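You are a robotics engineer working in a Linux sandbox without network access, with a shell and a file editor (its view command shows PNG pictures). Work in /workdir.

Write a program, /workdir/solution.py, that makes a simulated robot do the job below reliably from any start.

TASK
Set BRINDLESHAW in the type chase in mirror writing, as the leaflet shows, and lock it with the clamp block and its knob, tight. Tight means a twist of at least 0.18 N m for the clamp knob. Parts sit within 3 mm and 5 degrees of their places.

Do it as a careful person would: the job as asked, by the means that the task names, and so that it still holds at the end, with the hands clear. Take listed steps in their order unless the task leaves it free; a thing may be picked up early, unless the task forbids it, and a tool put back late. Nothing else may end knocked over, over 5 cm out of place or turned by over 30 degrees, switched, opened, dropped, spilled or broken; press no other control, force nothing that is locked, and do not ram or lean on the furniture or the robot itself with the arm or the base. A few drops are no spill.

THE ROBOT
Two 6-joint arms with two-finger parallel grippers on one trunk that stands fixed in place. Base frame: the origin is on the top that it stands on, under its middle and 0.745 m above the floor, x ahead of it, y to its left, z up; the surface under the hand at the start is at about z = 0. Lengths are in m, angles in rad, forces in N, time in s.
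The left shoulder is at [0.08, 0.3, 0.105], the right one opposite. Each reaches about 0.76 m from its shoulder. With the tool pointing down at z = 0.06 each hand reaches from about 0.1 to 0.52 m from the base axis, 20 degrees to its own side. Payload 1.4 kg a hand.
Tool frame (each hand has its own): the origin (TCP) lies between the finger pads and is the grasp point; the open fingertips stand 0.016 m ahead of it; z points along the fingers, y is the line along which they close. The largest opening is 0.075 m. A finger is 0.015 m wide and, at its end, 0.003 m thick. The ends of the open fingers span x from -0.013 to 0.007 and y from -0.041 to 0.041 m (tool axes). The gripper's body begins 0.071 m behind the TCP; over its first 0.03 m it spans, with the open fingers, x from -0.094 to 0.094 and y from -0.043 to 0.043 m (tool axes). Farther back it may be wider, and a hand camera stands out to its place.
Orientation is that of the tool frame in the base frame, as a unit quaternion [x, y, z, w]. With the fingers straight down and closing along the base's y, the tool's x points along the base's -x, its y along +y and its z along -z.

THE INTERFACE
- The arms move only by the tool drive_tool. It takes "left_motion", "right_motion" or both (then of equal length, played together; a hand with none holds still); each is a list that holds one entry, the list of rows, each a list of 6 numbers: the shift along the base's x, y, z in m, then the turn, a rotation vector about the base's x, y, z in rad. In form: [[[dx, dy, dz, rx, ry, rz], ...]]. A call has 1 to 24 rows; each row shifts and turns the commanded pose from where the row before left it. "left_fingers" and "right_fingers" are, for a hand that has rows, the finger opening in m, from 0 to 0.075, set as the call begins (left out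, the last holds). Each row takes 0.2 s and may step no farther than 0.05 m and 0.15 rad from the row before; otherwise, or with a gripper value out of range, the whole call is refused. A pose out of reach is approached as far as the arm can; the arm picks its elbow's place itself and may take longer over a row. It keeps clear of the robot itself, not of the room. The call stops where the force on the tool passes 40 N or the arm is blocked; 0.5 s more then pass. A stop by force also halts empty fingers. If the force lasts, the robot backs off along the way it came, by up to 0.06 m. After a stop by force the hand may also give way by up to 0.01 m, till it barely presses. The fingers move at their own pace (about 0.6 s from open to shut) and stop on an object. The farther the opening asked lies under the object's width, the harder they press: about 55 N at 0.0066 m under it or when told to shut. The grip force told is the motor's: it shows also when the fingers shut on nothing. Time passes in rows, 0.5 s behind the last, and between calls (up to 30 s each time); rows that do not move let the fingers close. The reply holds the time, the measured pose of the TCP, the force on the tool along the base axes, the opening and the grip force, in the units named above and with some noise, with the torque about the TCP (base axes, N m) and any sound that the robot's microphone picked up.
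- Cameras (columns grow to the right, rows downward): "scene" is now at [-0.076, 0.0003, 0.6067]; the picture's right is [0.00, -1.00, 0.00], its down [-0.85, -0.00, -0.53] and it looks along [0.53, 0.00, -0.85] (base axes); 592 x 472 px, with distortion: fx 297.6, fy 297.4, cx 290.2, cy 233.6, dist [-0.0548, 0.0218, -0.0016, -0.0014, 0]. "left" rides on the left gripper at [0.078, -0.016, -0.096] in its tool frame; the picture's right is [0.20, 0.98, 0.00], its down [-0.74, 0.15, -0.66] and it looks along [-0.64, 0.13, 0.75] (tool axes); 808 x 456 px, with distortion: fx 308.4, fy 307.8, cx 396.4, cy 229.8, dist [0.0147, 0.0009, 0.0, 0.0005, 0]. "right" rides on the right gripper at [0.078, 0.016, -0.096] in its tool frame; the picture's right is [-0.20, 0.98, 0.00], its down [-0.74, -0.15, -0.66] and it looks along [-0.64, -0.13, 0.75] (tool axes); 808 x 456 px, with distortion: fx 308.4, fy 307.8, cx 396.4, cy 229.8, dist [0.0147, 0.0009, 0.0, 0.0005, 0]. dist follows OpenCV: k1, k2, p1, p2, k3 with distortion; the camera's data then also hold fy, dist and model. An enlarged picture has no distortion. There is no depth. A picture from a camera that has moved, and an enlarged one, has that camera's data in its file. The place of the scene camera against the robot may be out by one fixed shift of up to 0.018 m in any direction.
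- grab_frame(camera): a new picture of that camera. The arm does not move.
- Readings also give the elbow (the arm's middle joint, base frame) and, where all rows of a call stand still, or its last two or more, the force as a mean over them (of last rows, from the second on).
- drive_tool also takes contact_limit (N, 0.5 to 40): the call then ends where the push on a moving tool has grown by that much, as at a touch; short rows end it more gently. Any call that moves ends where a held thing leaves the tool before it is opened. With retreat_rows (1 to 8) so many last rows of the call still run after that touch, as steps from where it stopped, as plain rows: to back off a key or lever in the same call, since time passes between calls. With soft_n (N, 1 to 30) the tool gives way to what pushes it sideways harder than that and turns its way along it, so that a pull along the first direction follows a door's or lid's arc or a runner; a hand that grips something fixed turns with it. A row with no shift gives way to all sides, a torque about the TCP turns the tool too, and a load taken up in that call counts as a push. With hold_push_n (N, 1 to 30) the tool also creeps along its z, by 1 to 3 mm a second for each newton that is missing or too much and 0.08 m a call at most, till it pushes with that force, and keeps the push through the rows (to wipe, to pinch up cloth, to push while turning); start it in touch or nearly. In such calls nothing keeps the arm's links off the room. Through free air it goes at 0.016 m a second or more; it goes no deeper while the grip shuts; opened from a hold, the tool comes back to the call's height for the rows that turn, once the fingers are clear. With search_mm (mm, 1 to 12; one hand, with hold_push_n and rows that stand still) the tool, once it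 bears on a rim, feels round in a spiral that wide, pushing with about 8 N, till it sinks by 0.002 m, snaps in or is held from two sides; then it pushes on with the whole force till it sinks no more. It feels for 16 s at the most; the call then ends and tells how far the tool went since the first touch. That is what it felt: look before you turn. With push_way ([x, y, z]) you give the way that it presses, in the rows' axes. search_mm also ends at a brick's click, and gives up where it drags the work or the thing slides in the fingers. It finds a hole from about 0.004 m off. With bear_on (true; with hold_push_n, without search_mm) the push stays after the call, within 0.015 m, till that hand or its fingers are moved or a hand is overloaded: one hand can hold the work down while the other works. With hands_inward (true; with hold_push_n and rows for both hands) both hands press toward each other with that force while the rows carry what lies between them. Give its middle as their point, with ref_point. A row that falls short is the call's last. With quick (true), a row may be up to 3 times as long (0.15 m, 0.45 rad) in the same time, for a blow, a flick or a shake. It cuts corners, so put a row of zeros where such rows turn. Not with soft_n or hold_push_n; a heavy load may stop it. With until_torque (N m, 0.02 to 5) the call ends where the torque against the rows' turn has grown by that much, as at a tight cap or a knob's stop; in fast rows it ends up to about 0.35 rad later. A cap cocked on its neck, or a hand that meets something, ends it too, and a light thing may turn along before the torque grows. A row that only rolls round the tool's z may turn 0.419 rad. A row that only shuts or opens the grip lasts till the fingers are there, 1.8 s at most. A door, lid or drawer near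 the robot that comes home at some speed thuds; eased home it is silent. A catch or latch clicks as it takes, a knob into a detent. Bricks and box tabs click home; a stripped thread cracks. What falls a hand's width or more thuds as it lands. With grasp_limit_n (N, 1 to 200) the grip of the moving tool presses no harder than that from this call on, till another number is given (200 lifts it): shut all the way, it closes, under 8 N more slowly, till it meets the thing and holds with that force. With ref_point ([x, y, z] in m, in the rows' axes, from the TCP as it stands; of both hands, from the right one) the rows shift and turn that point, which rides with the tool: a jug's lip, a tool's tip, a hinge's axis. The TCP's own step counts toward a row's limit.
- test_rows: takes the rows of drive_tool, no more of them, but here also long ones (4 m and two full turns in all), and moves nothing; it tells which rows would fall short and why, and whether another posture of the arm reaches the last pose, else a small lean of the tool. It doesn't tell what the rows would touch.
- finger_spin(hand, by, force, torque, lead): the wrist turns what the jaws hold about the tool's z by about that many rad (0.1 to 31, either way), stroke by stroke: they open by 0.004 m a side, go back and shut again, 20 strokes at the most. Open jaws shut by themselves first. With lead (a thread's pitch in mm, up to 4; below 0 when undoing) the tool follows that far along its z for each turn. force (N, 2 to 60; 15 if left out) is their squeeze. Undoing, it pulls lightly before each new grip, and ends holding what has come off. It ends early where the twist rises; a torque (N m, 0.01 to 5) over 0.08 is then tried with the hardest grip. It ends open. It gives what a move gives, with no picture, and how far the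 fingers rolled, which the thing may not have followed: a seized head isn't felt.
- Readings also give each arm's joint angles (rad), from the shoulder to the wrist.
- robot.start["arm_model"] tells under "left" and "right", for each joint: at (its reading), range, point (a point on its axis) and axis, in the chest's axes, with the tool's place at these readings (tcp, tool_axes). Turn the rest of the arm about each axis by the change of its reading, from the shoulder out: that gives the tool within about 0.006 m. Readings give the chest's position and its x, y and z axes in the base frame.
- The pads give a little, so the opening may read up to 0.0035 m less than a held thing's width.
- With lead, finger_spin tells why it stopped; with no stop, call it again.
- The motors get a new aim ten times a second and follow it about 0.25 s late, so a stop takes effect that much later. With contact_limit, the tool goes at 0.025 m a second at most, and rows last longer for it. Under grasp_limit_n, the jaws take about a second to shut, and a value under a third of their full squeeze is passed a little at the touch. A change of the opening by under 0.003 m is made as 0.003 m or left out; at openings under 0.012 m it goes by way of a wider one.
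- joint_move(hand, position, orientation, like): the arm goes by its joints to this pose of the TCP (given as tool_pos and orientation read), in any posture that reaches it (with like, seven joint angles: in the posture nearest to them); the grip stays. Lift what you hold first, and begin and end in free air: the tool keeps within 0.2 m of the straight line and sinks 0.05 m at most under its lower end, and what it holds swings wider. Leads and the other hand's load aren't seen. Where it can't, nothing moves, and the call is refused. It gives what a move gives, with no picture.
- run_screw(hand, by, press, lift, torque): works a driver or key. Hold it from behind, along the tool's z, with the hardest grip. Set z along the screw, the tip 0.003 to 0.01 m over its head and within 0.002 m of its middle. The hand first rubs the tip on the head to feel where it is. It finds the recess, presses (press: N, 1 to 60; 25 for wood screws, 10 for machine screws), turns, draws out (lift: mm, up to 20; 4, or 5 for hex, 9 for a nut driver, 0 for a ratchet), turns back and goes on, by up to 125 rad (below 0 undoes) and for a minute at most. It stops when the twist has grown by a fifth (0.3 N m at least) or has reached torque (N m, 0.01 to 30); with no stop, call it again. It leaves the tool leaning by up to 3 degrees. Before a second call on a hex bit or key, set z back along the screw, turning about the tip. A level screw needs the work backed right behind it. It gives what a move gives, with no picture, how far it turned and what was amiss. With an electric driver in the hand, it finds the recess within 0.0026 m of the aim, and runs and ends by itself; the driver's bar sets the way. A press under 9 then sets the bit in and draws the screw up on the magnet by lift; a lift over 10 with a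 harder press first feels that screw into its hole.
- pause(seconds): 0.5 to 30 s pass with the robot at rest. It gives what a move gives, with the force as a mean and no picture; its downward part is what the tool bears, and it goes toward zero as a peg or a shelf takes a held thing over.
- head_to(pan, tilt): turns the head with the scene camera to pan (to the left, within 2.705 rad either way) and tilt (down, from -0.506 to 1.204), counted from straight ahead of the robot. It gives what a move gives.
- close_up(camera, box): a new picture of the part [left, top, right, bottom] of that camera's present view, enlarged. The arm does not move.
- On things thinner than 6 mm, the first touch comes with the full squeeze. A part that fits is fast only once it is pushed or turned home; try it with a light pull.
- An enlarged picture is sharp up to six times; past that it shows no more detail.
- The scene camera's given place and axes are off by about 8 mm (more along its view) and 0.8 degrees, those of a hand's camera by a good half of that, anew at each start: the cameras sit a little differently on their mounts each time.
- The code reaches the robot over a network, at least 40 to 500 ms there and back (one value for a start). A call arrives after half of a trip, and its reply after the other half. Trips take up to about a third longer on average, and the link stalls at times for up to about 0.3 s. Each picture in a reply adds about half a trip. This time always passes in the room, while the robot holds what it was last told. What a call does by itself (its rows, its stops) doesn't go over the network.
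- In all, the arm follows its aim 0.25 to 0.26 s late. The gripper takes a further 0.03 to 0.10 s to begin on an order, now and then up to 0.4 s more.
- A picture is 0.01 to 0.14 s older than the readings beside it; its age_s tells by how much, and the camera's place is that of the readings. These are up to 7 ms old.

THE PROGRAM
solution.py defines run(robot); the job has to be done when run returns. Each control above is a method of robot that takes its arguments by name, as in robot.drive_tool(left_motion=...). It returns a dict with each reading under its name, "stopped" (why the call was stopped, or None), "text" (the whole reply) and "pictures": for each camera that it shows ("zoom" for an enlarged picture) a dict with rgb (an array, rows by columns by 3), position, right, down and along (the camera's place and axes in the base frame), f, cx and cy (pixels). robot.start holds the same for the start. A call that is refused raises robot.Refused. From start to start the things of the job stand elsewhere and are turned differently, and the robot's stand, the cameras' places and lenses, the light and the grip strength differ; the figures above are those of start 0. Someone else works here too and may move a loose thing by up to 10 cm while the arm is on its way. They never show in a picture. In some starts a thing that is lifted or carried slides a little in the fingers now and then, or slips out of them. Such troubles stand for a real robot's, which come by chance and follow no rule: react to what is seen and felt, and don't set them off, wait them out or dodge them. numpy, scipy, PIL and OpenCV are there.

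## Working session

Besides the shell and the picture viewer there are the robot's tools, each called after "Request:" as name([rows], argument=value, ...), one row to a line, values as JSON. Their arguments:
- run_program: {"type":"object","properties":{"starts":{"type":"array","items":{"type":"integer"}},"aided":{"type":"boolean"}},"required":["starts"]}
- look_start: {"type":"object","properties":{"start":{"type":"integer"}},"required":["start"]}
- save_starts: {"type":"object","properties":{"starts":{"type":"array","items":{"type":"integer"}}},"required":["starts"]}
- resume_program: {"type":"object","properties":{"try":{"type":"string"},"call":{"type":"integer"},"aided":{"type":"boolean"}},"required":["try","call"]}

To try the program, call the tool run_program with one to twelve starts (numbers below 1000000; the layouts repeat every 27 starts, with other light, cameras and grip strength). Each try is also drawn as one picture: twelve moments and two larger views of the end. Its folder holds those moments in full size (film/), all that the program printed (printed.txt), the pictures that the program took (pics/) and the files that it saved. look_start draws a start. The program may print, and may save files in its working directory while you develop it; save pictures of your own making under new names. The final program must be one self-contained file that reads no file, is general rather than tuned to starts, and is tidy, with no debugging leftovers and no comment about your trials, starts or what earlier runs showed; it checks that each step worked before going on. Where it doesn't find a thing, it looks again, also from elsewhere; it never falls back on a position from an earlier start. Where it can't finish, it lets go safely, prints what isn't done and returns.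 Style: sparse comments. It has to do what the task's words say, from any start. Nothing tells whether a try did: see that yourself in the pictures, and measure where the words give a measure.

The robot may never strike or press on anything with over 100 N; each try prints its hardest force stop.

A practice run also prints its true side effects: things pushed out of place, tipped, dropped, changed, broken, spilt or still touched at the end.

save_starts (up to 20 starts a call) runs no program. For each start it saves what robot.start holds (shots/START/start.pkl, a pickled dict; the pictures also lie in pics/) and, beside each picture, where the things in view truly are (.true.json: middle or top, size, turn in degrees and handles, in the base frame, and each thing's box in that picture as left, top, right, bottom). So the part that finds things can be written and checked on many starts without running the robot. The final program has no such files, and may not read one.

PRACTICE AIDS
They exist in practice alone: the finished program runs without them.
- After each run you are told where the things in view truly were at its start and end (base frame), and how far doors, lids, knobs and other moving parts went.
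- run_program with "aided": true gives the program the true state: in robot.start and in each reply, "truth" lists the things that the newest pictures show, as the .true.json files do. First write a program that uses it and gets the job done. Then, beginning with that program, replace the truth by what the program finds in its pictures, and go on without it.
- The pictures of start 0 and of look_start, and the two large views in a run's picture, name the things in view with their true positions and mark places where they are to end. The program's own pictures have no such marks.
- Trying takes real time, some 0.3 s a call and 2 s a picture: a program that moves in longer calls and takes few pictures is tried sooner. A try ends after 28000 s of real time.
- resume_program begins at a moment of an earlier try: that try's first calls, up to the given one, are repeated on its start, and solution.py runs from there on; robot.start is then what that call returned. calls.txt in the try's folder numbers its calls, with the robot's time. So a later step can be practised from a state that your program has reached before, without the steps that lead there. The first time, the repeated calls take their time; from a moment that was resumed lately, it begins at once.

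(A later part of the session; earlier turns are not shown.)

```bash
cd /workdir && cat src/plan.py src/world.py
```

```text
GRIP_LOW = 11.9 * MM
CARRY = 0.054
FINGER_SIDE = np.vstack([np.linspace(a, b, 25) for a, b in (((7, 0, -8), (7, 0, 16)), ((7, 0, 16), (-5.3, 0, 16)),
                                                             ((-5.3, 0, 16), (-25, 0, -8)))]) * MM
# Turn about the part's z, lean about the closing line, and how little that way of holding is liked.
SETTING_GRIPS = ((0, 0, 0), (0, -0.18, 0.1), (0, 0.2, 0.3), (0, -0.35, 0.3), (math.pi, -0.35, 0.6), (math.pi, -0.2, 1.2))
KNOB_LEANS = (0, -0.3, 0.3)
# The hand leans this far to take a fallen part, and as far the other way to put it down; its weight does the rest.
RIGHTING = 0.63
MOVING_GRIPS = tuple((turn, lean, cost) for turn in np.arange(4) * math.pi / 2
                     for lean, cost in ((0, 0.3), (-0.35, 0.65), (0.3, 0.6), (-0.58, 1.5)))


def finger_reach(t, top):
    """The fingers' lowest point in a part's frame, and from where to where along x they reach below top."""
    p = apply(t, FINGER_SIDE)
    low = p[p[:, 2] < max(top, p[:, 2].min() + MM)]
    return p[:, 2].min(), low[:, 0].min(), low[:, 0].max()


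@lru_cache(None)
def grasp(name, turn, lean, setting, depth=0.0):
    """The tool in a part's frame. For setting, the fingers keep clear of the part's neighbour in the row."""
    t = pose(r=rot((0, 0, turn * setting)) @ rot((math.pi, 0, 0)) @ rot((0, lean, 0)))
    t[2, 3] = (GRIP_LOW if setting else size_of(name)[2] - depth) - finger_reach(t, 0)[0]
    _, back, front = finger_reach(t, min(size_of(name)[2], SHOULDER))
    if name != "knob" or lean:
        t[0, 3] = -(back + front) / 2
    if setting:
        t[0, 3] = min(t[0, 3], size_of(name)[0] / 2 - front - 1.3 * MM)
    return t if setting else pose(r=(0, 0, turn)) @ t


def knob_grasp(turn, lean):
    return grasp("knob", turn, lean, False, KNOB_H - KNOB_NECK)


def righting_grasp(name, turn):
    t = pose(r=rot((0, 0, turn)) @ rot((math.pi, 0, 0)) @ rot((0, -RIGHTING * math.cos(turn), 0)))
    t[2, 3] = max(size_of(name)[2] / 2 - 6 * MM, 2.5 * MM) - finger_reach(t, 0)[0]
    t[0, 3] = -apply(t, (0, 0, TIP))[0] - 2 * MM
    return t


def righted(name, g):
    """What a part held by the grip g is when it has been put down, and its frame in the one that it comes to rest in."""
    if not fallen(name) or g[0, 2] > -0.45:
        return name, np.eye(4)
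    (x, _, z), lie = size_of(name), int(name[-1])
    tipped = pose((z / 2, 0, 0), (0, max(math.asin(g[0, 2]) - RIGHTING, -math.pi / 2), 0)) @ pose((x / 2, 0, 0))
    return (part_of(name) + "1", tipped) if lie == 4 else (part_of(name), pose(r=(0, 0, -lie * math.pi / 2)) @ tipped)


def grips(name, setting):
    if name == "knob":
        return [(knob_grasp(turn, lean), abs(lean)) for turn in np.arange(12) * math.pi / 6 for lean in KNOB_LEANS]
    if setting:
        return [(grasp(name, turn, lean, True), cost) for turn, lean, cost in SETTING_GRIPS]
    depths = [(20 * MM if name == "knob1" else 13 * MM, 0)]
    if fallen(name) and part_of(name) in WIDTH:
        # A fallen letter is taken by its top, above the rim of a tray.
        depths = [(5.5 * MM, 0), (4 * MM, 0.4)]
    found = [(g, cost + more) for turn, lean, cost in MOVING_GRIPS for depth, more in depths
             if width_in(name, g := grasp(name, turn, lean, False, depth)) < 0.04]
    ends = (-0.019, 0.019) if size_of(name)[0] > 0.05 else ()
    return found + [(pose((x, 0, 0)) @ g, cost + 0.5) for g, cost in found for x in ends]


def width_in(name, g):
    return 2 * KNOB_R if name == "knob" else np.abs(g[:2, 1]) @ size_of(name)[:2]


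def cheapest(ways):
    return sorted(ways, key=lambda way: way[0])


def carried(t):
    return lift(max(CARRY - t[2, 3], 0.035)) @ t


def perch(hand, heading, radius=0.2, z=0.155):
    a = SIDE[hand] * heading
    return pose((0.06 + radius * math.cos(a), 0.3 * SIDE[hand] + radius * math.sin(a), z),
                rot((0, 0, a)) @ rot((0, math.pi, 0)))


class Planner(Sight):
    """Chooses grips, places and ways that the arms can take without touching anything."""

    def other(self, arm):
        return self.arms[arm is self.arms[0]]

    def fixtures(self):
        return MAST + (card_solids(self.world["card"]) if "card" in self.world else [])

    def clearance(self, arm, q, opening, solids):
        own = arm.solids(q, opening)
        return min(distance(points_of(own[1:]), solids), distance(points_of(own[6:]), own[:3]) + 0.004)

    def rest(self, arm):
        """Joints at which an arm is out of the other's way."""
        choices = [arm.joints(perch(arm.name, heading)) for heading in (0.9, 1.3, 0.5, 0.1)]
        return next((q for q in choices if self.clearance(arm, q, 0.04, self.fixtures()) > 0.03), choices[-1])

    def strain(self, arm, t):
        """How near a tool pose takes an arm to its limits: 0 with room to spare, None beyond them."""
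        q = arm.joints(t)
        room = min((q - Q_LOW).min(), (Q_HIGH - q).min(), (q[2] - 0.45) / 2)
        return None if room < 0.06 else max(0.25 - room, 0) * 4 + max(0.8 - q[2], 0) * 5

    def brushes(self, arm, t, tool, opening):
        """Whether a hand that leans far over to the part at t would touch the top, a tray or another thing."""
        things = [s for name, there in self.all_things().items() if apart(t, there) > 0.008 for s in solids_of(name, there)]
        points = np.vstack([points_of(things), *[(*xy, 0.012) for xy in self.clutter]])
        return (tool[2, 2] > -math.cos(RIGHTING + 0.06)
                or distance(points, arm.solids(arm.joints(tool), opening)[5:]) < 0.007)

    def effort(self, arm, t, g, solids, opening):
        """The cost of holding a part at t by the grip g and of lifting it from there, or None if it cannot be done."""
        tools = [t @ g, carried(t) @ g]
        strains = [self.strain(arm, tool) for tool in tools]
        if None in strains or tools[0][2, 2] > -math.cos(0.5) and self.brushes(arm, t, tools[0], opening):
            return None
        room = min(self.clearance(arm, arm.joints(tool), opening, solids) for tool in tools)
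        return None if room < 0.008 else max(strains) + 25 * max(0.045 - room, 0)

    def surroundings(self, arm):
        other = self.other(arm)
        return self.fixtures() + other.solids(self.rest(other), 0.04)

    def can_reach(self, arm, t, room):
        return self.strain(arm, t) is not None and self.clearance(arm, arm.joints(t), 0.075, self.surroundings(arm)) > room

    def neighbours(self, name):
        return [s for other, t in self.all_things().items() if other != name for s in solids_of(other, t)]

    def crowding(self, arm, name, g):
        """A cost for open fingers that would come down askew, or on or near other things."""
        tool, width = self.world[name] @ g, width_in(name, g)
        tips = [apply(tool, FINGER_SIDE + (0, s * (width / 2 + y), 0)) for s in (1, -1) for y in (0.003, 0.01, 0.017)]
        roots = points_of(arm.solids(arm.joints(tool), width + 0.016)[-3:-1])
        room = min(distance(np.vstack([*tips, roots]), self.neighbours(name)), np.min(tips, (0, 1))[2])
        return 1000 * max(0.0015 - room, 0) + 4 * abs(tool[2, 1])

    def ways_to_hold(self, name, t, setting):
        """(cost, arm, grip) for all that can take a part at t, the cheapest first."""
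        found = []
        for arm in self.arms:
            solids = self.surroundings(arm)
            for g, cost in grips(name, setting):
                effort = self.effort(arm, t, g, solids, width_in(name, g) + 0.016)
                if effort is not None:
                    found.append((cost + effort, arm, g))
        return cheapest(found)

    def arc(self, arm, at, g):
        """(cost, first, last): the headings between which an arm can best turn the knob at a place, clockwise."""
        solids, step, best = self.surroundings(arm), math.pi / 18, None
        efforts = [self.effort(arm, pose(at, (0, 0, -k * step)), g, solids, 0.045) for k in range(36)]
        for k in range(36):
            span = list(takewhile(lambda effort: effort is not None, (efforts[(k + j) % 36] for j in range(14))))
            for n in range(4, len(span) + 1):
                way = max(span[:n]) + 2.5 / (n - 1), -k * step, -(k + n - 1) * step
                best = min(best or way, way)
        return best

    def spots(self, name, near):
        """Free places on the top, the nearest to a point first."""
        hull = cv2.convexHull(np.float32([t[:2, 3] for t in self.world.things().values()] + self.clutter + [(0.06, 0.3), (0.06, -0.3)]))
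        solids = self.neighbours(name) + MAST + [(pose((0.06, y, 0)), (-0.06, -0.11, 0), (0.06, 0.11, 0.1)) for y in (-0.3, 0.3)]
        grid = np.stack(np.meshgrid(np.arange(-0.1, 0.5, 0.02), np.arange(-0.6, 0.61, 0.02)), -1).reshape(-1, 2)
        room = 0.03 + size_of(name)[0] / 2
        for xy in grid[np.argsort(np.linalg.norm(grid - near, axis=1))]:
            if (cv2.pointPolygonTest(hull, tuple(map(float, xy)), True) > 0.01
                    and distance(np.array([(*xy, 0.01)]), solids) > room
                    and all(np.linalg.norm(xy - at) > room for at in self.clutter)):
                yield xy

    def relay(self, name, arm, g, onward, near):
        """(cost, pose) of a place where an arm can put a part down for one of the onward ways to take it up."""
        solids = {a: self.surroundings(a) for a in self.arms}
        opening, best = width_in(name, g) + 0.016, None
        for count, xy in enumerate(self.spots(name, near)):
            for yaw in np.arange(12) * math.pi / 6:
                t = pose((*xy, 0), (0, 0, yaw))
                if self.strain(arm, t @ g) is None:
                    continue
                for cost, taker, h in onward:
                    if self.strain(taker, t @ h) is None or best and cost > best[0]:
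                        continue
                    efforts = self.effort(arm, t, g, solids[arm], opening), self.effort(taker, t, h, solids[taker], opening)
                    if None not in efforts:
                        total = cost + sum(efforts) + np.linalg.norm(xy - near)
                        best = min(best or (total, t), (total, t), key=lambda b: b[0])
            if best and (best[0] < onward[0][0] + 0.35 or count > 30):
                break
        return best

    def path(self, arm, a, b):
        """Joint steps from a to b on which the tool does not sag."""
        ends = [forward(arm.name, q + arm.error) for q in (a, b)]
        steps = []
        for s in np.linspace(0, 1, int(np.abs(b - a).max() / 0.07) + 2)[1:]:
            q = a + s * (b - a)
            t = forward(arm.name, q + arm.error)
            level = inverse(arm.name, lift(max(ends[0][2, 3] + s * (ends[1] - ends[0])[2, 3] - t[2, 3], 0)) @ t)
            if np.abs(level - arm.error - q).max() < 0.5:
                q = np.clip(level - arm.error, np.minimum(Q_LOW + 0.02, q), np.maximum(Q_HIGH - 0.02, q))
            steps.append(q)
        return steps

    def route(self, arm, goal, opening):
        """Joint steps to the goal: straight if that is free, otherwise by two trees that grow from both ends."""
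        solids = self.fixtures() + self.other(arm).solids()
        need = min(0.025, *(self.clearance(arm, q, opening, solids) - 0.002 for q in (arm.q, goal)))

        def free_steps(a, b):
            return list(takewhile(lambda q: self.clearance(arm, q, opening, solids) > need, self.path(arm, a, b)))

        def joined(a, b):
            return len(free_steps(a, b)) == len(self.path(arm, a, b))
        rng, ways = np.random.default_rng(0), [[[arm.q]], [[goal]]]
        stops = [arm.q, goal] if joined(arm.q, goal) else None
        for k in range(300):
            if stops:
                break
            q = inverse(arm.name, perch(arm.name, 0, rng.uniform(0.12, 0.33), rng.uniform(0.075, 0.16)))
            q[0] = rng.uniform(min(arm.q[0], goal[0]) - 0.6, max(arm.q[0], goal[0]) + 0.6)
            q[5] = rng.uniform(-1.9, 1.9)
            if (q < Q_LOW + 0.06).any() or (q > Q_HIGH - 0.06).any():
                continue
            ends = []
            for tree in ways[::1 - 2 * (k % 2)]:
                way = min(tree, key=lambda way: np.linalg.norm((way[-1] - q) * (1, 1, 1, 1, 1, 0.4)))
                steps = free_steps(way[-1], q)
                if not steps:
                    break
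                tree.append(way + steps[-1:])
                ends.append(tree[-1])
                if len(ends) == 2 and np.abs(steps[-1] - q).max() < 1e-3:
                    first, second = ends[::1 - 2 * (k % 2)]
                    stops = first + second[-2::-1]
                q = steps[-1]
        if not stops:
            raise Trouble(f"no free way for the {arm.name} arm")
        steps, k = [], 0
        while k < len(stops) - 1:
            j = next(j for j in range(len(stops) - 1, k, -1) if j == k + 1 or joined(stops[k], stops[j]))
            steps, k = steps + self.path(arm, stops[k], stops[j]), j
        note("route", arm.name, len(stops) - 2, len(steps), round(need, 3))
        return steps


class Trouble(Exception):
    pass


class NotFound(Trouble):
    pass


class Stopped(Trouble):
    pass


def standing(shift, turn):
    return np.array([shift, shift, 0.3 * MM, 0.004, 0.004, turn])


def lift(z):
    return pose((0, 0, z))


def yaw_of(t):
    return math.atan2(t[1, 0], t[0, 0])


class World:
    """One Gaussian belief over the errors of the arms and the head and the poses of the things."""
    NOISE = np.diag([0.25 * MM] * 3 + [0.003] * 3) ** 2

    def __init__(self):
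        self.value, self.slot, self.cov = {}, {}, np.zeros((0, 0))

    def __getitem__(self, name):
        return self.value[name]

    def __contains__(self, name):
        return name in self.value

    def things(self):
        return {name: t for name, t in self.value.items() if isinstance(name, str)}

    def put(self, name, value, spread):
        if name not in self.slot:
            self.slot[name] = slice(len(self.cov), len(self.cov) + 6)
            self.cov = np.pad(self.cov, (0, 6))
        s = self.slot[name]
        self.cov[s], self.cov[:, s] = 0, 0
        self.cov[s, s] = np.diag(spread) ** 2
        self.value[name] = value

    def loosen(self, name, spread, keep=1.0):
        s = self.slot[name]
        self.cov[s] *= keep
        self.cov[:, s] *= keep
        self.cov[s, s] += np.diag(spread) ** 2

    def forget(self, name):
        self.value.pop(name, None)

    def seen_from(self, camera, t, name=None):
        """How the pose in which a camera sees a thing at t depends on the belief, and its covariance."""
        h = np.zeros((6, len(self.cov)))
        if name:
            h[:, self.slot[name]] = np.eye(6)
        for key, (speeds, spins) in camera.errors(t[:3, 3]).items():
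            h[:, self.slot[key]] = -np.hstack([speeds @ t[:3, :3], spins @ t[:3, :3]]).T
        return h, h @ self.cov @ h.T + self.NOISE

    def surprise(self, camera, name, fit):
        _, s = self.seen_from(camera, self[name], name)
        d = difference(self[name], fit.pose, np.zeros(3))
        return d @ np.linalg.solve(np.eye(6) + fit.info @ s, fit.info @ d)

    def observe(self, camera, name, fit):
        h, s = self.seen_from(camera, self[name], name)
        after = np.linalg.inv(np.linalg.inv(s) + fit.info)
        gain = self.cov @ h.T @ np.linalg.inv(s)
        step = gain @ after @ (fit.info @ difference(self[name], fit.pose, np.zeros(3)) + fit.pull)
        self.cov -= gain @ (s - after) @ gain.T
        for key, value in self.value.items():
            part = step[self.slot[key]]
            self.value[key] = value + part if value.ndim == 1 else shifted(value, part, np.zeros(3))
            if value.ndim == 1:
                self.loosen(key, 0.1 * np.abs(part))


class Camera:
    def __init__(self, robot, world, name):
        self.robot, self.world, self.name = robot, world, name
        self.whole = View(robot.start["pictures"][name], self)

    def picture(self, at=None, size=0.0):
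        """The whole picture, or a close-up that reaches at least size around a point of the room."""
        if at is None:
            return self.robot.grab_frame(camera=self.name)["pictures"][self.name]
        v = self.whole
        depth = max(apply(inv(self.eye), at)[2], 0.05)
        half = np.clip(size * v.f[0] / depth, v.h / 12, v.h / 2 - 1) * np.array([v.w / v.h, 1])
        middle = np.clip(v.project(at), half, (v.w, v.h) - half)
        box = [int(side) for side in np.r_[middle - half, middle + half]]
        return self.robot.close_up(camera=self.name, box=box)["pictures"]["zoom"]


class Head(Camera):
    def __init__(self, robot, world):
        super().__init__(robot, world, "scene")
        self.told = None
        world.put(("head", "shift"), np.zeros(6), [0.008] * 3 + [0.002] * 3)
        world.put(("head", "mount"), np.zeros(6), [0.006, 0.006, 0.012, 0.014, 0.014, 0.014])

    @property
    def eye(self):
        shift, mount = self.world["head", "shift"], self.world["head", "mount"]
        return pose(shift[:3], shift[3:]) @ self.told @ pose(mount[:3], mount[3:])

    def errors(self, point):
        def free(t):
            axes = t[:3, :3].T
            return np.vstack([axes, np.cross(axes, point - t[:3, 3])]), np.vstack([0 * axes, axes])
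        return {("head", "shift"): free(np.eye(4)), ("head", "mount"): free(self.eye)}

    def turn(self, pan):
        self.robot.head_to(pan=pan, tilt=1.05)
        self.robot.pause(seconds=0.5)
        self.world.loosen(("head", "mount"), [0.001] * 3 + [0.003] * 3)

    def view(self, at=None, size=0.0):
        pic = self.picture(at, size)
        u, _, v = np.linalg.svd(np.column_stack([pic["right"], pic["down"], pic["along"]]))
        self.told = pose(pic["position"], u @ v)
        return View(pic, self)


class Arm(Camera):
    """Moves one arm through joint space, allowing for the offsets and the friction of its joints."""
    OFFSET = np.radians([[-0.5, 0.5, 0.5, 2.0, 1.0, 0.0], [1.2, 1.0, 1.2, 2.0, 2.0, 3.0]])
    PLAY = np.array([0.003, 0.002, 0.0025, 0.004, 0.004, 0.004])
    BAND = np.array([0.0046, 0.0092, 0.009, 0.007, 0.0068, 0.0077])

    def __init__(self, robot, world, hand):
        super().__init__(robot, world, hand)
        world.put((hand, "offset"), *self.OFFSET.copy())
        world.put((hand, "play"), np.zeros(6), self.PLAY)
        self.q = np.delete(robot.start[hand + "_joint angles"], 2)
        self.read(robot.start)
        self.anchor(self.q, False)
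        self.band, self.sag = self.BAND.copy(), np.zeros(6)
        self.lens, self.calibrated = nominal_lens(hand), False
        self.holds, self.in_hand = None, None

    def read(self, reply):
        h = self.name
        q = inverse(h, pose(reply[h + "_tool_pos"], Rotation.from_quat(reply[h + "_orientation"]).as_matrix()))
        told = np.delete(reply[h + "_joint angles"], 2)
        if np.abs(q - told).max() > 0.02:
            q = told
        moved = np.linalg.norm(q - self.q)
        keep = 0.92 * math.exp(-moved)
        self.world.value[h, "play"] *= keep
        self.world.loosen((h, "play"), self.PLAY * math.sqrt(1 - keep ** 2), keep)
        self.world.loosen((h, "offset"), self.PLAY * 0.2 * math.sqrt(moved))
        self.q, self.opening, self.squeeze = q, reply[h + "_gripper_width"], reply[h + "_grip_force"]
        self.twist = reply[h + "_ft_torque"][2]

    @property
    def error(self):
        return self.world[self.name, "offset"] + self.world[self.name, "play"]

    @property
    def tool(self):
        return forward(self.name, self.q + self.error)

    @property
    def eye(self):
        return self.tool @ self.lens

    def errors(self, point):
        s, frames = SIDE[self.name], chain(self.name, self.q + self.error)[:6]
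        local = ((0, 0, -s), (0, 1, 0), (0, 1, 0), (0, 1, 0), (-s, 0, 0), (0, 0, -s))
        axes = np.array([f[:3, :3] @ axis for f, axis in zip(frames, local)])
        moves = np.cross(axes, point - np.array([f[:3, 3] for f in frames])), axes
        return {(self.name, "offset"): moves, (self.name, "play"): moves}

    def solids(self, q=None, opening=None):
        q = self.q if q is None else q
        return arm_solids(self.name, q + self.error, round(self.opening if opening is None else opening, 3))

    def joints(self, t):
        return inverse(self.name, t) - self.error

    def anchor(self, aim, known):
        self.aim, self.commanded, self.aim_known = aim.copy(), forward(self.name, aim), known

    def row_to(self, q):
        t, before = forward(self.name, q), self.commanded
        return np.r_[t[:3, 3] - before[:3, 3], rotvec(t[:3, :3] @ before[:3, :3].T)]

    def rows(self, aims):
        """The rows to a series of joint aims. Rows count to four decimals, so each makes up for what the last lost."""
        for aim in np.clip(aims, Q_LOW + 0.015, Q_HIGH - 0.015):
            n = int(max(np.linalg.norm(self.row_to(aim).reshape(2, 3), axis=1) / (0.035, 0.13))) + 1
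            for self.aim in np.linspace(self.aim, aim, n + 1)[1:]:
                row = self.row_to(self.aim).round(4)
                self.commanded = pose(self.commanded[:3, 3] + row[:3], rot(row[3:]) @ self.commanded[:3, :3])
                yield row.tolist()

    def drive(self, aims, fingers=None, **options):
        """Plays joint aims, and tells why it stopped, if it did."""
        if fingers is not None:
            options[self.name + "_fingers"] = float(fingers)
        rows = self.rows(aims)
        while motion := list(islice(rows, 24)):
            try:
                reply = self.robot.drive_tool(**{self.name + "_motion": [motion]}, **options)
                self.read(reply)
                stop = reply["stopped"] or next((key for key in reply if "out of reach" in key), None)
            except self.robot.Refused as refusal:
                stop = f"refused: {refusal}"
            if not stop and np.abs(self.aim - self.q).max() > 0.12:
                stop = "the arm did not follow"
            if stop:
                note("STOPPED", stop, (self.aim - self.q) * 1e3)
                self.anchor(self.q, False)
                return stop
        return None

    def reset_aim(self):
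        """Rows are relative; in free air this ties them to a known pose again."""
        if not self.aim_known:
            aim = np.clip(self.q, Q_LOW + 0.03, Q_HIGH - 0.03)
            t = forward(self.name, aim)
            with suppress(self.robot.Refused):
                self.read(self.robot.joint_move(hand=self.name, position=t[:3, 3].tolist(), like=np.insert(aim, 2, 0).tolist(),
                                                orientation=Rotation.from_matrix(t[:3, :3]).as_quat().tolist()))
                self.anchor(aim, True)
            note("reset aim", self.aim_known, (self.q - aim) * 1e3)

    def move(self, aims, **options):
        stop = self.drive(aims, **options)
        if stop:
            raise Stopped(stop)

    def lead(self, way):
        return self.sag + np.sign(way) * self.band

    def straight(self, t, pace=0.005):
        """Joint aims for a straight way from where the tool is to t, each leading its joint by the friction."""
        here = self.tool
        turn = rotvec(t[:3, :3] @ here[:3, :3].T)
        n = int(max(np.linalg.norm(t[:3, 3] - here[:3, 3]) / pace, np.linalg.norm(turn) / (8 * pace))) + 1
        qs = [self.joints(pose(here[:3, 3] + s * (t[:3, 3] - here[:3, 3]), rot(s * turn) @ here[:3, :3]))
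              for s in np.arange(1, n + 1) / n]
        way = (qs[-1] - self.q) * (np.abs(qs[-1] - self.q) > 0.003)
        return [q + self.lead(way) for q in qs + qs[-1:]]

    def along(self, poses):
        """Joint aims through a series of tool poses."""
        qs = np.array([self.joints(t) for t in poses])
        ways = np.gradient(qs, axis=0)
        aims = qs + self.sag + self.band * np.tanh(ways / 0.002)
        return [*aims, aims[-1]]

    def line(self, t, pace=0.005, **options):
        self.move(self.straight(t, pace), **options)

    def settle(self, t, tolerance=0.6 * MM, tries=4):
        """Brings the tool down to rest at t, each joint always arriving from the same side."""
        goal = self.joints(t)
        way = goal - self.joints(lift(0.012) @ t)
        way[[0, 4, 5]] = 0.02, 0.03, 0.03
        way = np.sign(way) * np.maximum(np.abs(way), 0.02)
        for _ in range(tries):
            goal = self.joints(t)
            back = goal - way + self.lead(-way)
            self.move([back, back] + [goal - s * way + self.lead(way) for s in (0.75, 0.5, 0.25, 0, 0)])
            late = np.clip(goal - self.q, -0.008, 0.008)
            self.sag = np.clip(self.sag + 0.3 * late, -0.02, 0.02)
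            self.band = np.clip(self.band + 0.1 * np.sign(way) * late, 0.5 * self.BAND, 1.6 * self.BAND)
            miss = (self.tool - t)[:3, 3]
            note("settle", miss * 1e3, late * 1e3)
            if np.linalg.norm(miss[:2]) < tolerance:
                break

    def dip(self, depth):
        """Lowers the tool onto something. Far out, only the shoulder moves, since the other joints would drag it aside."""
        reach = np.linalg.norm(self.tool[:2, 3] - chain(self.name, self.q)[1][:2, 3])
        aims = np.tile(self.aim, (4, 1))
        aims[:, 1] = self.q[1] + self.lead(1)[1] + np.array([1, 2, 3, 3]) / 3 * depth / reach
        self.drive(aims if reach > 0.3 else self.straight(lift(-depth) @ self.tool, 0.003))

    def relax(self):
        self.drive([self.q + self.sag] * 2)

    def grip(self, opening, rows=4, **options):
        return self.drive([self.aim] * rows, fingers=opening, **options)

    def view(self, at=None, size=0.0):
        view = View(self.picture(at, size), self)
        view.hidden = finger_mask(view, self.tool, self.opening)
        return view

    def calibrate(self):
        """Finds where the camera sits on the hand from the fingertips in its picture."""
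        view = View(self.picture(apply(self.tool, (0, 0, 0.008)), 0.033), self)
        cov = np.diag([0.005] * 3 + [0.012] * 3) ** 2
        fit = track([view], lambda eye: finger_edges(self.opening), self.tool, cov, self.lens[:3, 3], 70)
        note("lens", fit.support, difference(self.tool, fit.pose, np.zeros(3)) * U)
        if fit.support > 0.7:
            self.lens, self.calibrated = inv(fit.pose) @ self.eye, True
```

```bash
cd /workdir && cat src/track.py src/find.py src/view.py
```

```text
# Edge samples are rows of (point, tangent, colour change to the tangent's left; zeros for any change).
def edge(a, b, step, change=(0, 0, 0), trim=0.0008):
    a, b = np.asarray(a, float), np.asarray(b, float)
    length = np.linalg.norm(b - a)
    n = max(int((length - 2 * trim) / step), 0) + 1
    way = (b - a) / length
    s = (np.arange(n) + 0.5) / n * (length - 2 * trim) + trim
    return np.column_stack([a + s[:, None] * way, np.tile(np.r_[way, change], (n, 1))])


def shadowed(points, eye, boxes):
    hit = np.zeros(len(points), bool)
    for frame, low, high in boxes:
        back = inv(frame)
        p = apply(back, points)
        d = apply(back, eye) - p
        d[np.abs(d) < 1e-9] = 1e-9
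        a, b = (np.asarray(low) - p) / d, (np.asarray(high) - p) / d
        near, far = np.minimum(a, b).max(1), np.maximum(a, b).min(1)
        hit |= (near < far) & (far > 0) & (near < 1)
    return hit


def shifted(t, d, pivot):
    """The pose t after a small shift and turn d, in its own axes and about pivot."""
    m = rot(d[3:])
    return t @ pose(d[:3] + pivot - m @ pivot, m)


def difference(a, b, pivot):
    d = inv(a) @ b
    return np.r_[apply(d, pivot) - pivot, rotvec(d)]


class Scan:
    """Edge strength across each model edge, and how the edges move with the pose."""
    STEP, GRAIN = 0.5, 0.06

    def __init__(self, view, model, t, pivot, cov, widest):
        seen = inv(view.eye) @ t
        e = model(inv(seen)[:3, 3])
        p = apply(seen, e[:, :3])
        uv = view.pixels(p)
        keep = view.inside(uv, 4) & (p[:, 2] > 0.03)
        if keep.any():
            keep &= view.sample(uv[None], view.hidden)[0] < 0.5
        e, p, uv = e[keep], p[keep], uv[keep]
        self.count, self.crosswise = len(e), np.abs(e[:, 3]) < 0.9
        if not self.count:
            return
        grad = np.stack([view.pixels(p + 1e-5 * seen[:3, k]) - uv for k in range(3)], -1) / 1e-5
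        along = np.einsum("nik,nk->ni", grad, e[:, 3:6])
        along /= np.linalg.norm(along, axis=1, keepdims=True) + 1e-9
        self.normal = np.column_stack([along[:, 1], -along[:, 0]])
        g = np.einsum("ni,nik->nk", self.normal, grad)
        self.jac = np.column_stack([g, np.cross(e[:, :3] - pivot, g)])
        self.scale = np.median(np.linalg.norm(g, axis=1))
        spread = np.sqrt(np.einsum("ni,ij,nj->n", self.jac, cov, self.jac))
        self.half = int(np.clip(3 * np.percentile(spread, 97), 3, widest) / self.STEP) + 4
        s = np.arange(-self.half, self.half + 1) * self.STEP
        line = uv[:, None] + self.normal[:, None] * s[:, None]
        colour = sum(view.sample(line + along[:, None] * k, view.root) for k in (-1.5, 0, 1.5)) / 3
        change = gaussian_filter1d(colour, 1.6, axis=1, order=1, mode="nearest") / self.STEP
        signed = np.maximum(np.einsum("nsc,nc->ns", change, e[:, 6:9]), 0)
        strength = np.where(e[:, 6:9].any(1)[:, None], signed, np.linalg.norm(change, axis=2) / 1.7)
        shown = view.inside(line, 2) & (view.sample(line, view.hidden) < 0.5)
        a, b, c = strength[:, :-2], strength[:, 1:-1], strength[:, 2:]
        self.peak = np.where((b > a) & (b >= c) & shown[:, 1:-1], b * b / (b * b + self.GRAIN ** 2), 0)
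        self.peak[self.peak < 0.25] = 0
        self.offset = s[1:-1] + self.STEP * 0.5 * (a - c) / np.minimum(a - 2 * b + c, -1e-6)
        self.peak *= np.sqrt(b / (maximum_filter1d(b, 11, axis=1) + 1e-6))

    def field(self, blur):
        s = (np.arange(self.peak.shape[1]) - self.half + 1) * self.STEP
        out = np.zeros_like(self.peak)
        rows = np.arange(self.count)
        for j in np.argsort(-self.peak, axis=1)[:, :8].T:
            bump = np.exp(-0.5 * ((s - self.offset[rows, j][:, None]) / blur) ** 2)
            out = np.maximum(out, self.peak[rows, j][:, None] * bump)
        return out

    def score(self, field, d):
        j = np.rint(d @ self.jac.T / self.STEP).astype(int) + self.half - 1
        return field[np.arange(self.count), np.clip(j, 0, field.shape[1] - 1)].sum(1)

    def match(self, d, blur):
        miss = self.offset - (self.jac @ d)[:, None]
        w = self.peak * np.exp(-0.5 * np.minimum((miss / blur) ** 2, 60))
        j = w.argmax(1)
        rows = np.arange(self.count)
        return miss[rows, j], w[rows, j]


# Support is the share of the edges that were found; ends is that share of those which cross the model's x.
Fit = namedtuple("Fit", "pose info pull support ends count")


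def track(views, model, t, cov, pivot=(0, 0, 0), widest=30, rounds=3):
    """Fits a model's edges to pictures, from the pose t with covariance cov."""
    pivot = np.asarray(pivot, float)
    rng = np.random.default_rng(0)
    first, prior, open_cov = t, np.linalg.inv(cov), cov
    for turn in range(rounds):
        scans = [s for s in (Scan(v, model, t, pivot, open_cov, widest) for v in views) if s.count]
        count = sum(s.count for s in scans)
        if count < 8:
            return Fit(first, np.zeros((6, 6)), np.zeros(6), 0.0, 0.0, count)
        gone = difference(first, t, pivot)
        worth = min(1.0, 40 / count)
        best, cloud = np.zeros(6), open_cov
        for _ in range(7):
            spread = np.median(np.concatenate([np.einsum("ni,ij,nj->n", s.jac, cloud, s.jac) for s in scans])) ** 0.5
            if spread < 0.7:
                break
            d = best + rng.standard_normal((700, 6)) @ np.linalg.cholesky(cloud).T
            d[0] = best
            value = worth * sum(s.score(s.field(max(0.9, 0.35 * spread)), d) for s in scans)
            value -= 0.15 * np.einsum("ni,ij,nj->n", d + gone, prior, d + gone)
            top = d[np.argsort(-value)[:30]]
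            best = top[:4].mean(0)
            cloud = 0.85 * (top - best).T @ (top - best) / len(top) + 0.1 * cloud
        if turn < rounds - 1:
            fields = [s.field(1.0) for s in scans]
            steps = np.linspace(-3, 3, 121)[:, None]
            for way in np.diag(np.sqrt(np.diag(open_cov))):
                d = best + steps * way
                value = worth * sum(s.score(f, d) for s, f in zip(scans, fields))
                best = d[np.argmax(value - 0.15 * np.einsum("ni,ij,nj->n", d + gone, prior, d + gone))]
        for blur in (2.0, 1.5, 1.2, 1.0, 0.8, 0.8):
            info, pull = np.zeros((6, 6)), np.zeros(6)
            for s in scans:
                miss, w = s.match(best, blur)
                info += (s.jac.T * w) @ s.jac * worth / 0.25
                pull += s.jac.T @ (w * miss) * worth / 0.25
            best = best + np.linalg.solve(info + prior, pull - prior @ (best + gone))
        t = shifted(t, best, pivot)
        open_cov = np.linalg.inv(info / 300 + prior) + 0.15 * np.diag(np.diag(cov)) * (turn == 0)
    found = np.concatenate([s.match(best, math.hypot(0.8, 0.15 * MM * s.scale))[1] for s in scans])
    ends = found[np.concatenate([s.crosswise for s in scans])]
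    return Fit(t, info, prior @ difference(first, t, pivot), found.mean(), ends.sum() / max(len(ends), 8), count)


class Ground:
    """A picture laid flat on one level of the room."""

    def __init__(self, view, z, step, middle=(0.1, 0.0), half=0.76, slant=2.6):
        self.step, self.low = step, np.asarray(middle[:2]) - half
        s = np.arange(int(2 * half / step) + 1) * step
        x, y = np.meshgrid(self.low[0] + s, self.low[1] + s)
        shrink = step * view.f[0] / max(view.eye[2, 3], 0.05)
        self.rgb, self.seen = view.colours(np.stack([x, y, np.full_like(x, z)], -1), 0.3 * shrink)
        self.seen &= np.hypot(x - view.eye[0, 3], y - view.eye[1, 3]) < slant * view.eye[2, 3]

    def tint(self, weights):
        return self.rgb @ np.float32(weights) / (self.rgb.sum(2) + 40)

    def usual(self, feature):
        return np.median(feature[self.seen]) if self.seen.any() else 0.0

    def peaks(self, feature, inner, outer, turns, least):
        """Poses at which a feature (0 to 1) fills an oblong and is missing from a larger one around it."""
        s = np.arange(-int(math.hypot(*outer) / self.step) - 1, int(math.hypot(*outer) / self.step) + 2) * self.step
        x, y = np.meshgrid(s, s)
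        feature = np.float32(np.where(self.seen, np.clip(feature, 0, 1), 0.25))
        best, turn = np.full(feature.shape, -1, np.float32), np.zeros(feature.shape)
        for a in np.arange(turns) * math.pi / turns:
            u, v = np.abs(x * math.cos(a) + y * math.sin(a)), np.abs(y * math.cos(a) - x * math.sin(a))
            core, gap, whole = (np.clip(np.minimum(p - u, q - v) / self.step + 0.5, 0, 1)
                                for p, q in (inner, np.add(inner, outer) / 2, outer))
            kernel = core / core.sum() - (whole - gap) / (whole - gap).sum()
            score = cv2.filter2D(feature, -1, np.float32(kernel))
            turn[score > best] = a
            best = np.maximum(best, score)
        found = []
        while len(found) < 3 and best.max() > least:
            i, j = np.unravel_index(best.argmax(), best.shape)
            found.append((float(best[i, j]), pose((*(self.low + self.step * np.array([j, i])), 0), (0, 0, turn[i, j]))))
            cv2.circle(best, (int(j), int(i)), len(s) // 2, -1, -1)
        return found


def spot_block(view):
    g = Ground(view, 0.015, 3 * MM)
    return g.peaks((g.tint((1, -2, 1)) - 0.06) / 0.07, (0.031, 0.013), (0.047, 0.031), 24, 0.45)


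def spot_knob(view):
    g = Ground(view, KNOB_H, 2.5 * MM)
    around = cv2.morphologyEx(np.where(g.seen, g.rgb.max(2), 255), cv2.MORPH_OPEN, np.ones((19, 19)))
    light = np.log((g.rgb.min(2) + 10) / (np.maximum(around, g.usual(g.rgb.min(2))) + 10))
    return g.peaks((light - 0.15) / 0.3, (0.011, 0.011), (0.027, 0.027), 4, 0.65)


def spot_brass(view):
    g = Ground(view, 0.015, 2.5 * MM)
    yellow = g.tint((-0.5, 1, -0.5))
    return g.peaks((yellow - g.usual(yellow)) / 0.08, (0.008, 0.008), (0.03, 0.03), 2, 0.2)


def spot_chase(view):
    g = Ground(view, 0.02, 4 * MM)
    blue = g.tint((-1, 0, 1))
    return g.peaks((blue - g.usual(blue) - 0.008) / 0.028, (0.124, 0.033), (0.15, 0.058), 45, 0.4)


def spot_card(view):
    light = cv2.morphologyEx(view.rgb.min(2), cv2.MORPH_CLOSE, np.ones((15, 15)))
    white = max(np.percentile(light[view.hidden < 0.5], 97), 140)
    light = np.clip((light / white - 0.68) / 0.14, 0, 1) * (1 - view.hidden) + 0.4 * view.hidden
    rim = np.array([(u, 0, v) for u in np.linspace(-1, 1, 9) for v in np.linspace(-1, 1, 7) if max(abs(u), abs(v)) == 1])
    half = np.array([CARD_WIDTH, 0, CARD_SLANT]) / 2
    rng = np.random.default_rng(0)
    bearing, far = rng.uniform(-math.pi, math.pi, 20000), rng.uniform(0.35, 0.85, 20000)
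    tries = np.column_stack([far * np.cos(bearing), far * np.sin(bearing), bearing + rng.uniform(-2.4, -0.7, 20000)])
    for margin in (0.03, 0.02, 0.015, 0.01, 0.007, 0.005):
        p = apply(CARD_FACE, np.vstack([rim * (half - margin), rim * (half + margin)]) + (0, 0, half[2]))
        xy = (p[:, 0] + 1j * p[:, 1]) * np.exp(1j * tries[:, 2:]) + tries[:, :1] + 1j * tries[:, 1:2]
        uv = view.project(np.stack([xy.real, xy.imag, np.broadcast_to(p[:, 2], xy.shape)], -1))
        value = np.where(view.inside(uv), view.sample(uv, light), 0.4)
        score = value[:, :len(rim)].mean(1) - value[:, len(rim):].mean(1)
        best = tries[np.argsort(-score)[:40]]
        tries = np.repeat(best, 60, 0) + rng.standard_normal((2400, 3)) * margin * np.array([0.6, 0.6, 3])
    return [(score.max(), pose((*best[0, :2], 0), (0, 0, best[0, 2])))] if score.max() > 0.3 else []


def spot_warm(view):
    """Middles and sizes of the patches of wood or brass, the largest first."""
    g = Ground(view, 0.015, 3 * MM)
    warm = g.tint((1, 0, -1))
    mask = g.seen & (warm > min(g.usual(warm), 0.05) + 0.09) & (g.tint((1, -2, 1)) < 0.07) & (g.rgb.max(2) > 70)
    _, _, stats, _ = cv2.connectedComponentsWithStats(cv2.morphologyEx(np.uint8(mask), cv2.MORPH_CLOSE, np.ones((7, 7))))
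    return [(np.r_[g.low + g.step * (box[:2] + box[2:4] / 2), 0.015], g.step * box[2:4].max() / 2)
            for box in sorted(stats[1:], key=lambda box: -box[4]) if box[4] >= 12]


@lru_cache(None)
def type_patterns():
    x, y = np.meshgrid(np.arange(-14.0, 15), np.arange(-14.0, 15))
    names, inks, masks = [], [], []
    for letter in GLYPHS:
        ink = cv2.GaussianBlur(np.float32(glyph_ink(letter)), (0, 0), 7)
        for a in np.radians(np.arange(0, 360, 7.5)):
            u, v = x * math.cos(a) + y * math.sin(a), y * math.cos(a) - x * math.sin(a)
            mask = (np.abs(u) < WIDTH[letter] / MM / 2 - 0.3) & (np.abs(v) < DEPTH / MM / 2 - 0.7)
            shape = cv2.remap(ink, np.float32(10 * u + 130), np.float32(10 * v + 130), cv2.INTER_LINEAR)
            shape = (shape - shape[mask].mean()) * mask
            names.append((letter, a))
            inks.append(shape.ravel() / np.linalg.norm(shape))
            masks.append(mask.ravel())
    return names, np.float32(inks).T, np.float32(masks).T


def read_type(view, z, middle, half):
    """The letters that stand face up on the level z around a point, the surest first.

    Each comes with its score and with one or two readings (letter, pose).
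    """
    g = Ground(view, z + FACE, MM, middle, half + 0.02, 1.5)
    red, blue = np.sqrt(g.rgb[..., 0] + 10), np.sqrt(g.rgb[..., 2] + 10)
    red_ground, blue_ground = (cv2.morphologyEx(image, cv2.MORPH_OPEN, cv2.getStructuringElement(cv2.MORPH_ELLIPSE, (7, 7)))
                               for image in (red, blue))
    ink = np.maximum(blue - blue_ground, 0.7 * (red - red_ground) * (red_ground < 11.5)) * g.seen
    dense = cv2.GaussianBlur(ink, (0, 0), 4.5)
    dense[:20], dense[-20:], dense[:, :20], dense[:, -20:] = 0, 0, 0, 0
    tops = np.argwhere((dense == cv2.dilate(dense, np.ones((13, 13)))) & (dense > 0.9))
    names, inks, masks = type_patterns()
    found = []
    for i, j in sorted(tops, key=lambda p: -dense[tuple(p)])[:16]:
        score = 1.0
        for image in (ink, red - 11):
            cuts = np.lib.stride_tricks.sliding_window_view(image[i - 20:i + 21, j - 20:j + 21], (29, 29)).reshape(169, -1)
            energy = np.maximum(cuts ** 2 @ masks - (cuts @ masks) ** 2 / masks.sum(0), 0)
            match = np.maximum(cuts @ inks, 1e-3)
            score = score * match / np.sqrt(energy + 100) * (match / match.max()) ** 0.3
        best, readings = score.max(0), {}
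        for n in takewhile(lambda n: best[n] > max(0.8 * best.max(), 0.36) and len(readings) < 2, np.argsort(-best)):
            v, u = np.add(divmod(score[:, n].argmax(), 13), (i - 6, j - 6))
            if g.seen[v - 14:v + 15, u - 14:u + 15].ravel()[masks[:, n] > 0].mean() < 0.9:
                break
            readings.setdefault(names[n][0], pose((*(g.low + MM * np.array([u, v])), z), (0, 0, names[n][1])))
        if readings and best.max() > 0.42:
            found.append((best.max(), list(readings.items())))
    return sorted(found, key=lambda f: -f[0])


class View:
    """A picture, seen from where its camera is believed to be."""

    def __init__(self, pic, camera):
        self.camera = camera
        self.rgb = np.asarray(pic["rgb"], np.float32)
        self.root = np.sqrt(self.rgb + 8)
        self.h, self.w = self.rgb.shape[:2]
        self.f = np.array([pic["f"], pic.get("fy", pic["f"])])
        self.c = np.array([pic["cx"], pic["cy"]])
        self.dist = np.array(pic.get("dist", np.zeros(5)), float)
        self.hidden = np.zeros((self.h, self.w), np.float32)

    @property
    def eye(self):
        return self.camera.eye

    def pixels(self, p):
        z = np.maximum(p[..., 2], 1e-3)
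        x, y = p[..., 0] / z, p[..., 1] / z
        k1, k2, p1, p2 = self.dist[:4]
        r = np.minimum(x * x + y * y, 4.0)
        g = 1 + k1 * r + k2 * r * r
        return np.stack([x * g + 2 * p1 * x * y + p2 * (r + 2 * x * x),
                         y * g + p1 * (r + 2 * y * y) + 2 * p2 * x * y], -1) * self.f + self.c

    def project(self, p):
        return self.pixels(apply(inv(self.eye), p))

    def on_level(self, uv, z):
        k = np.array([[self.f[0], 0, self.c[0]], [0, self.f[1], self.c[1]], [0, 0, 1]])
        xy = cv2.undistortPoints(np.asarray(uv, float).reshape(-1, 1, 2), k, self.dist).reshape(-1, 2)
        eye = self.eye
        d = np.column_stack([xy, np.ones(len(xy))]) @ eye[:3, :3].T
        return eye[:3, 3] + d * ((z - eye[2, 3]) / np.minimum(d[:, 2], -1e-3))[:, None]

    def inside(self, uv, margin=0.0):
        u, v = uv[..., 0], uv[..., 1]
        return (u > margin) & (u < self.w - 1 - margin) & (v > margin) & (v < self.h - 1 - margin)

    def sample(self, uv, image):
        uv = np.clip(uv, -1e4, 1e4).astype(np.float32)
        return cv2.remap(image, uv[..., 0], uv[..., 1], cv2.INTER_LINEAR)

    def colours(self, points, blur=0.0):
        """The colours at a grid of points in the room, and which of them are in view."""
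        uv = self.project(points)
        rgb = cv2.GaussianBlur(self.rgb, (0, 0), blur) if blur > 0.5 else self.rgb
        return self.sample(uv, rgb), self.inside(uv, 1) & (self.sample(uv, self.hidden) < 0.5)

    def hide(self, solids):
        uv = np.stack(np.meshgrid(np.arange(2, self.w, 5), np.arange(2, self.h, 5)), -1)
        hit = shadowed(self.on_level(uv, 0.02), self.eye[:3, 3], solids).reshape(uv.shape[:2])
        self.hidden = np.maximum(self.hidden, cv2.resize(hit.astype(np.float32), (self.w, self.h)))
```

View /workdir/runs/027_start62/fit_0272_L_0.jpg

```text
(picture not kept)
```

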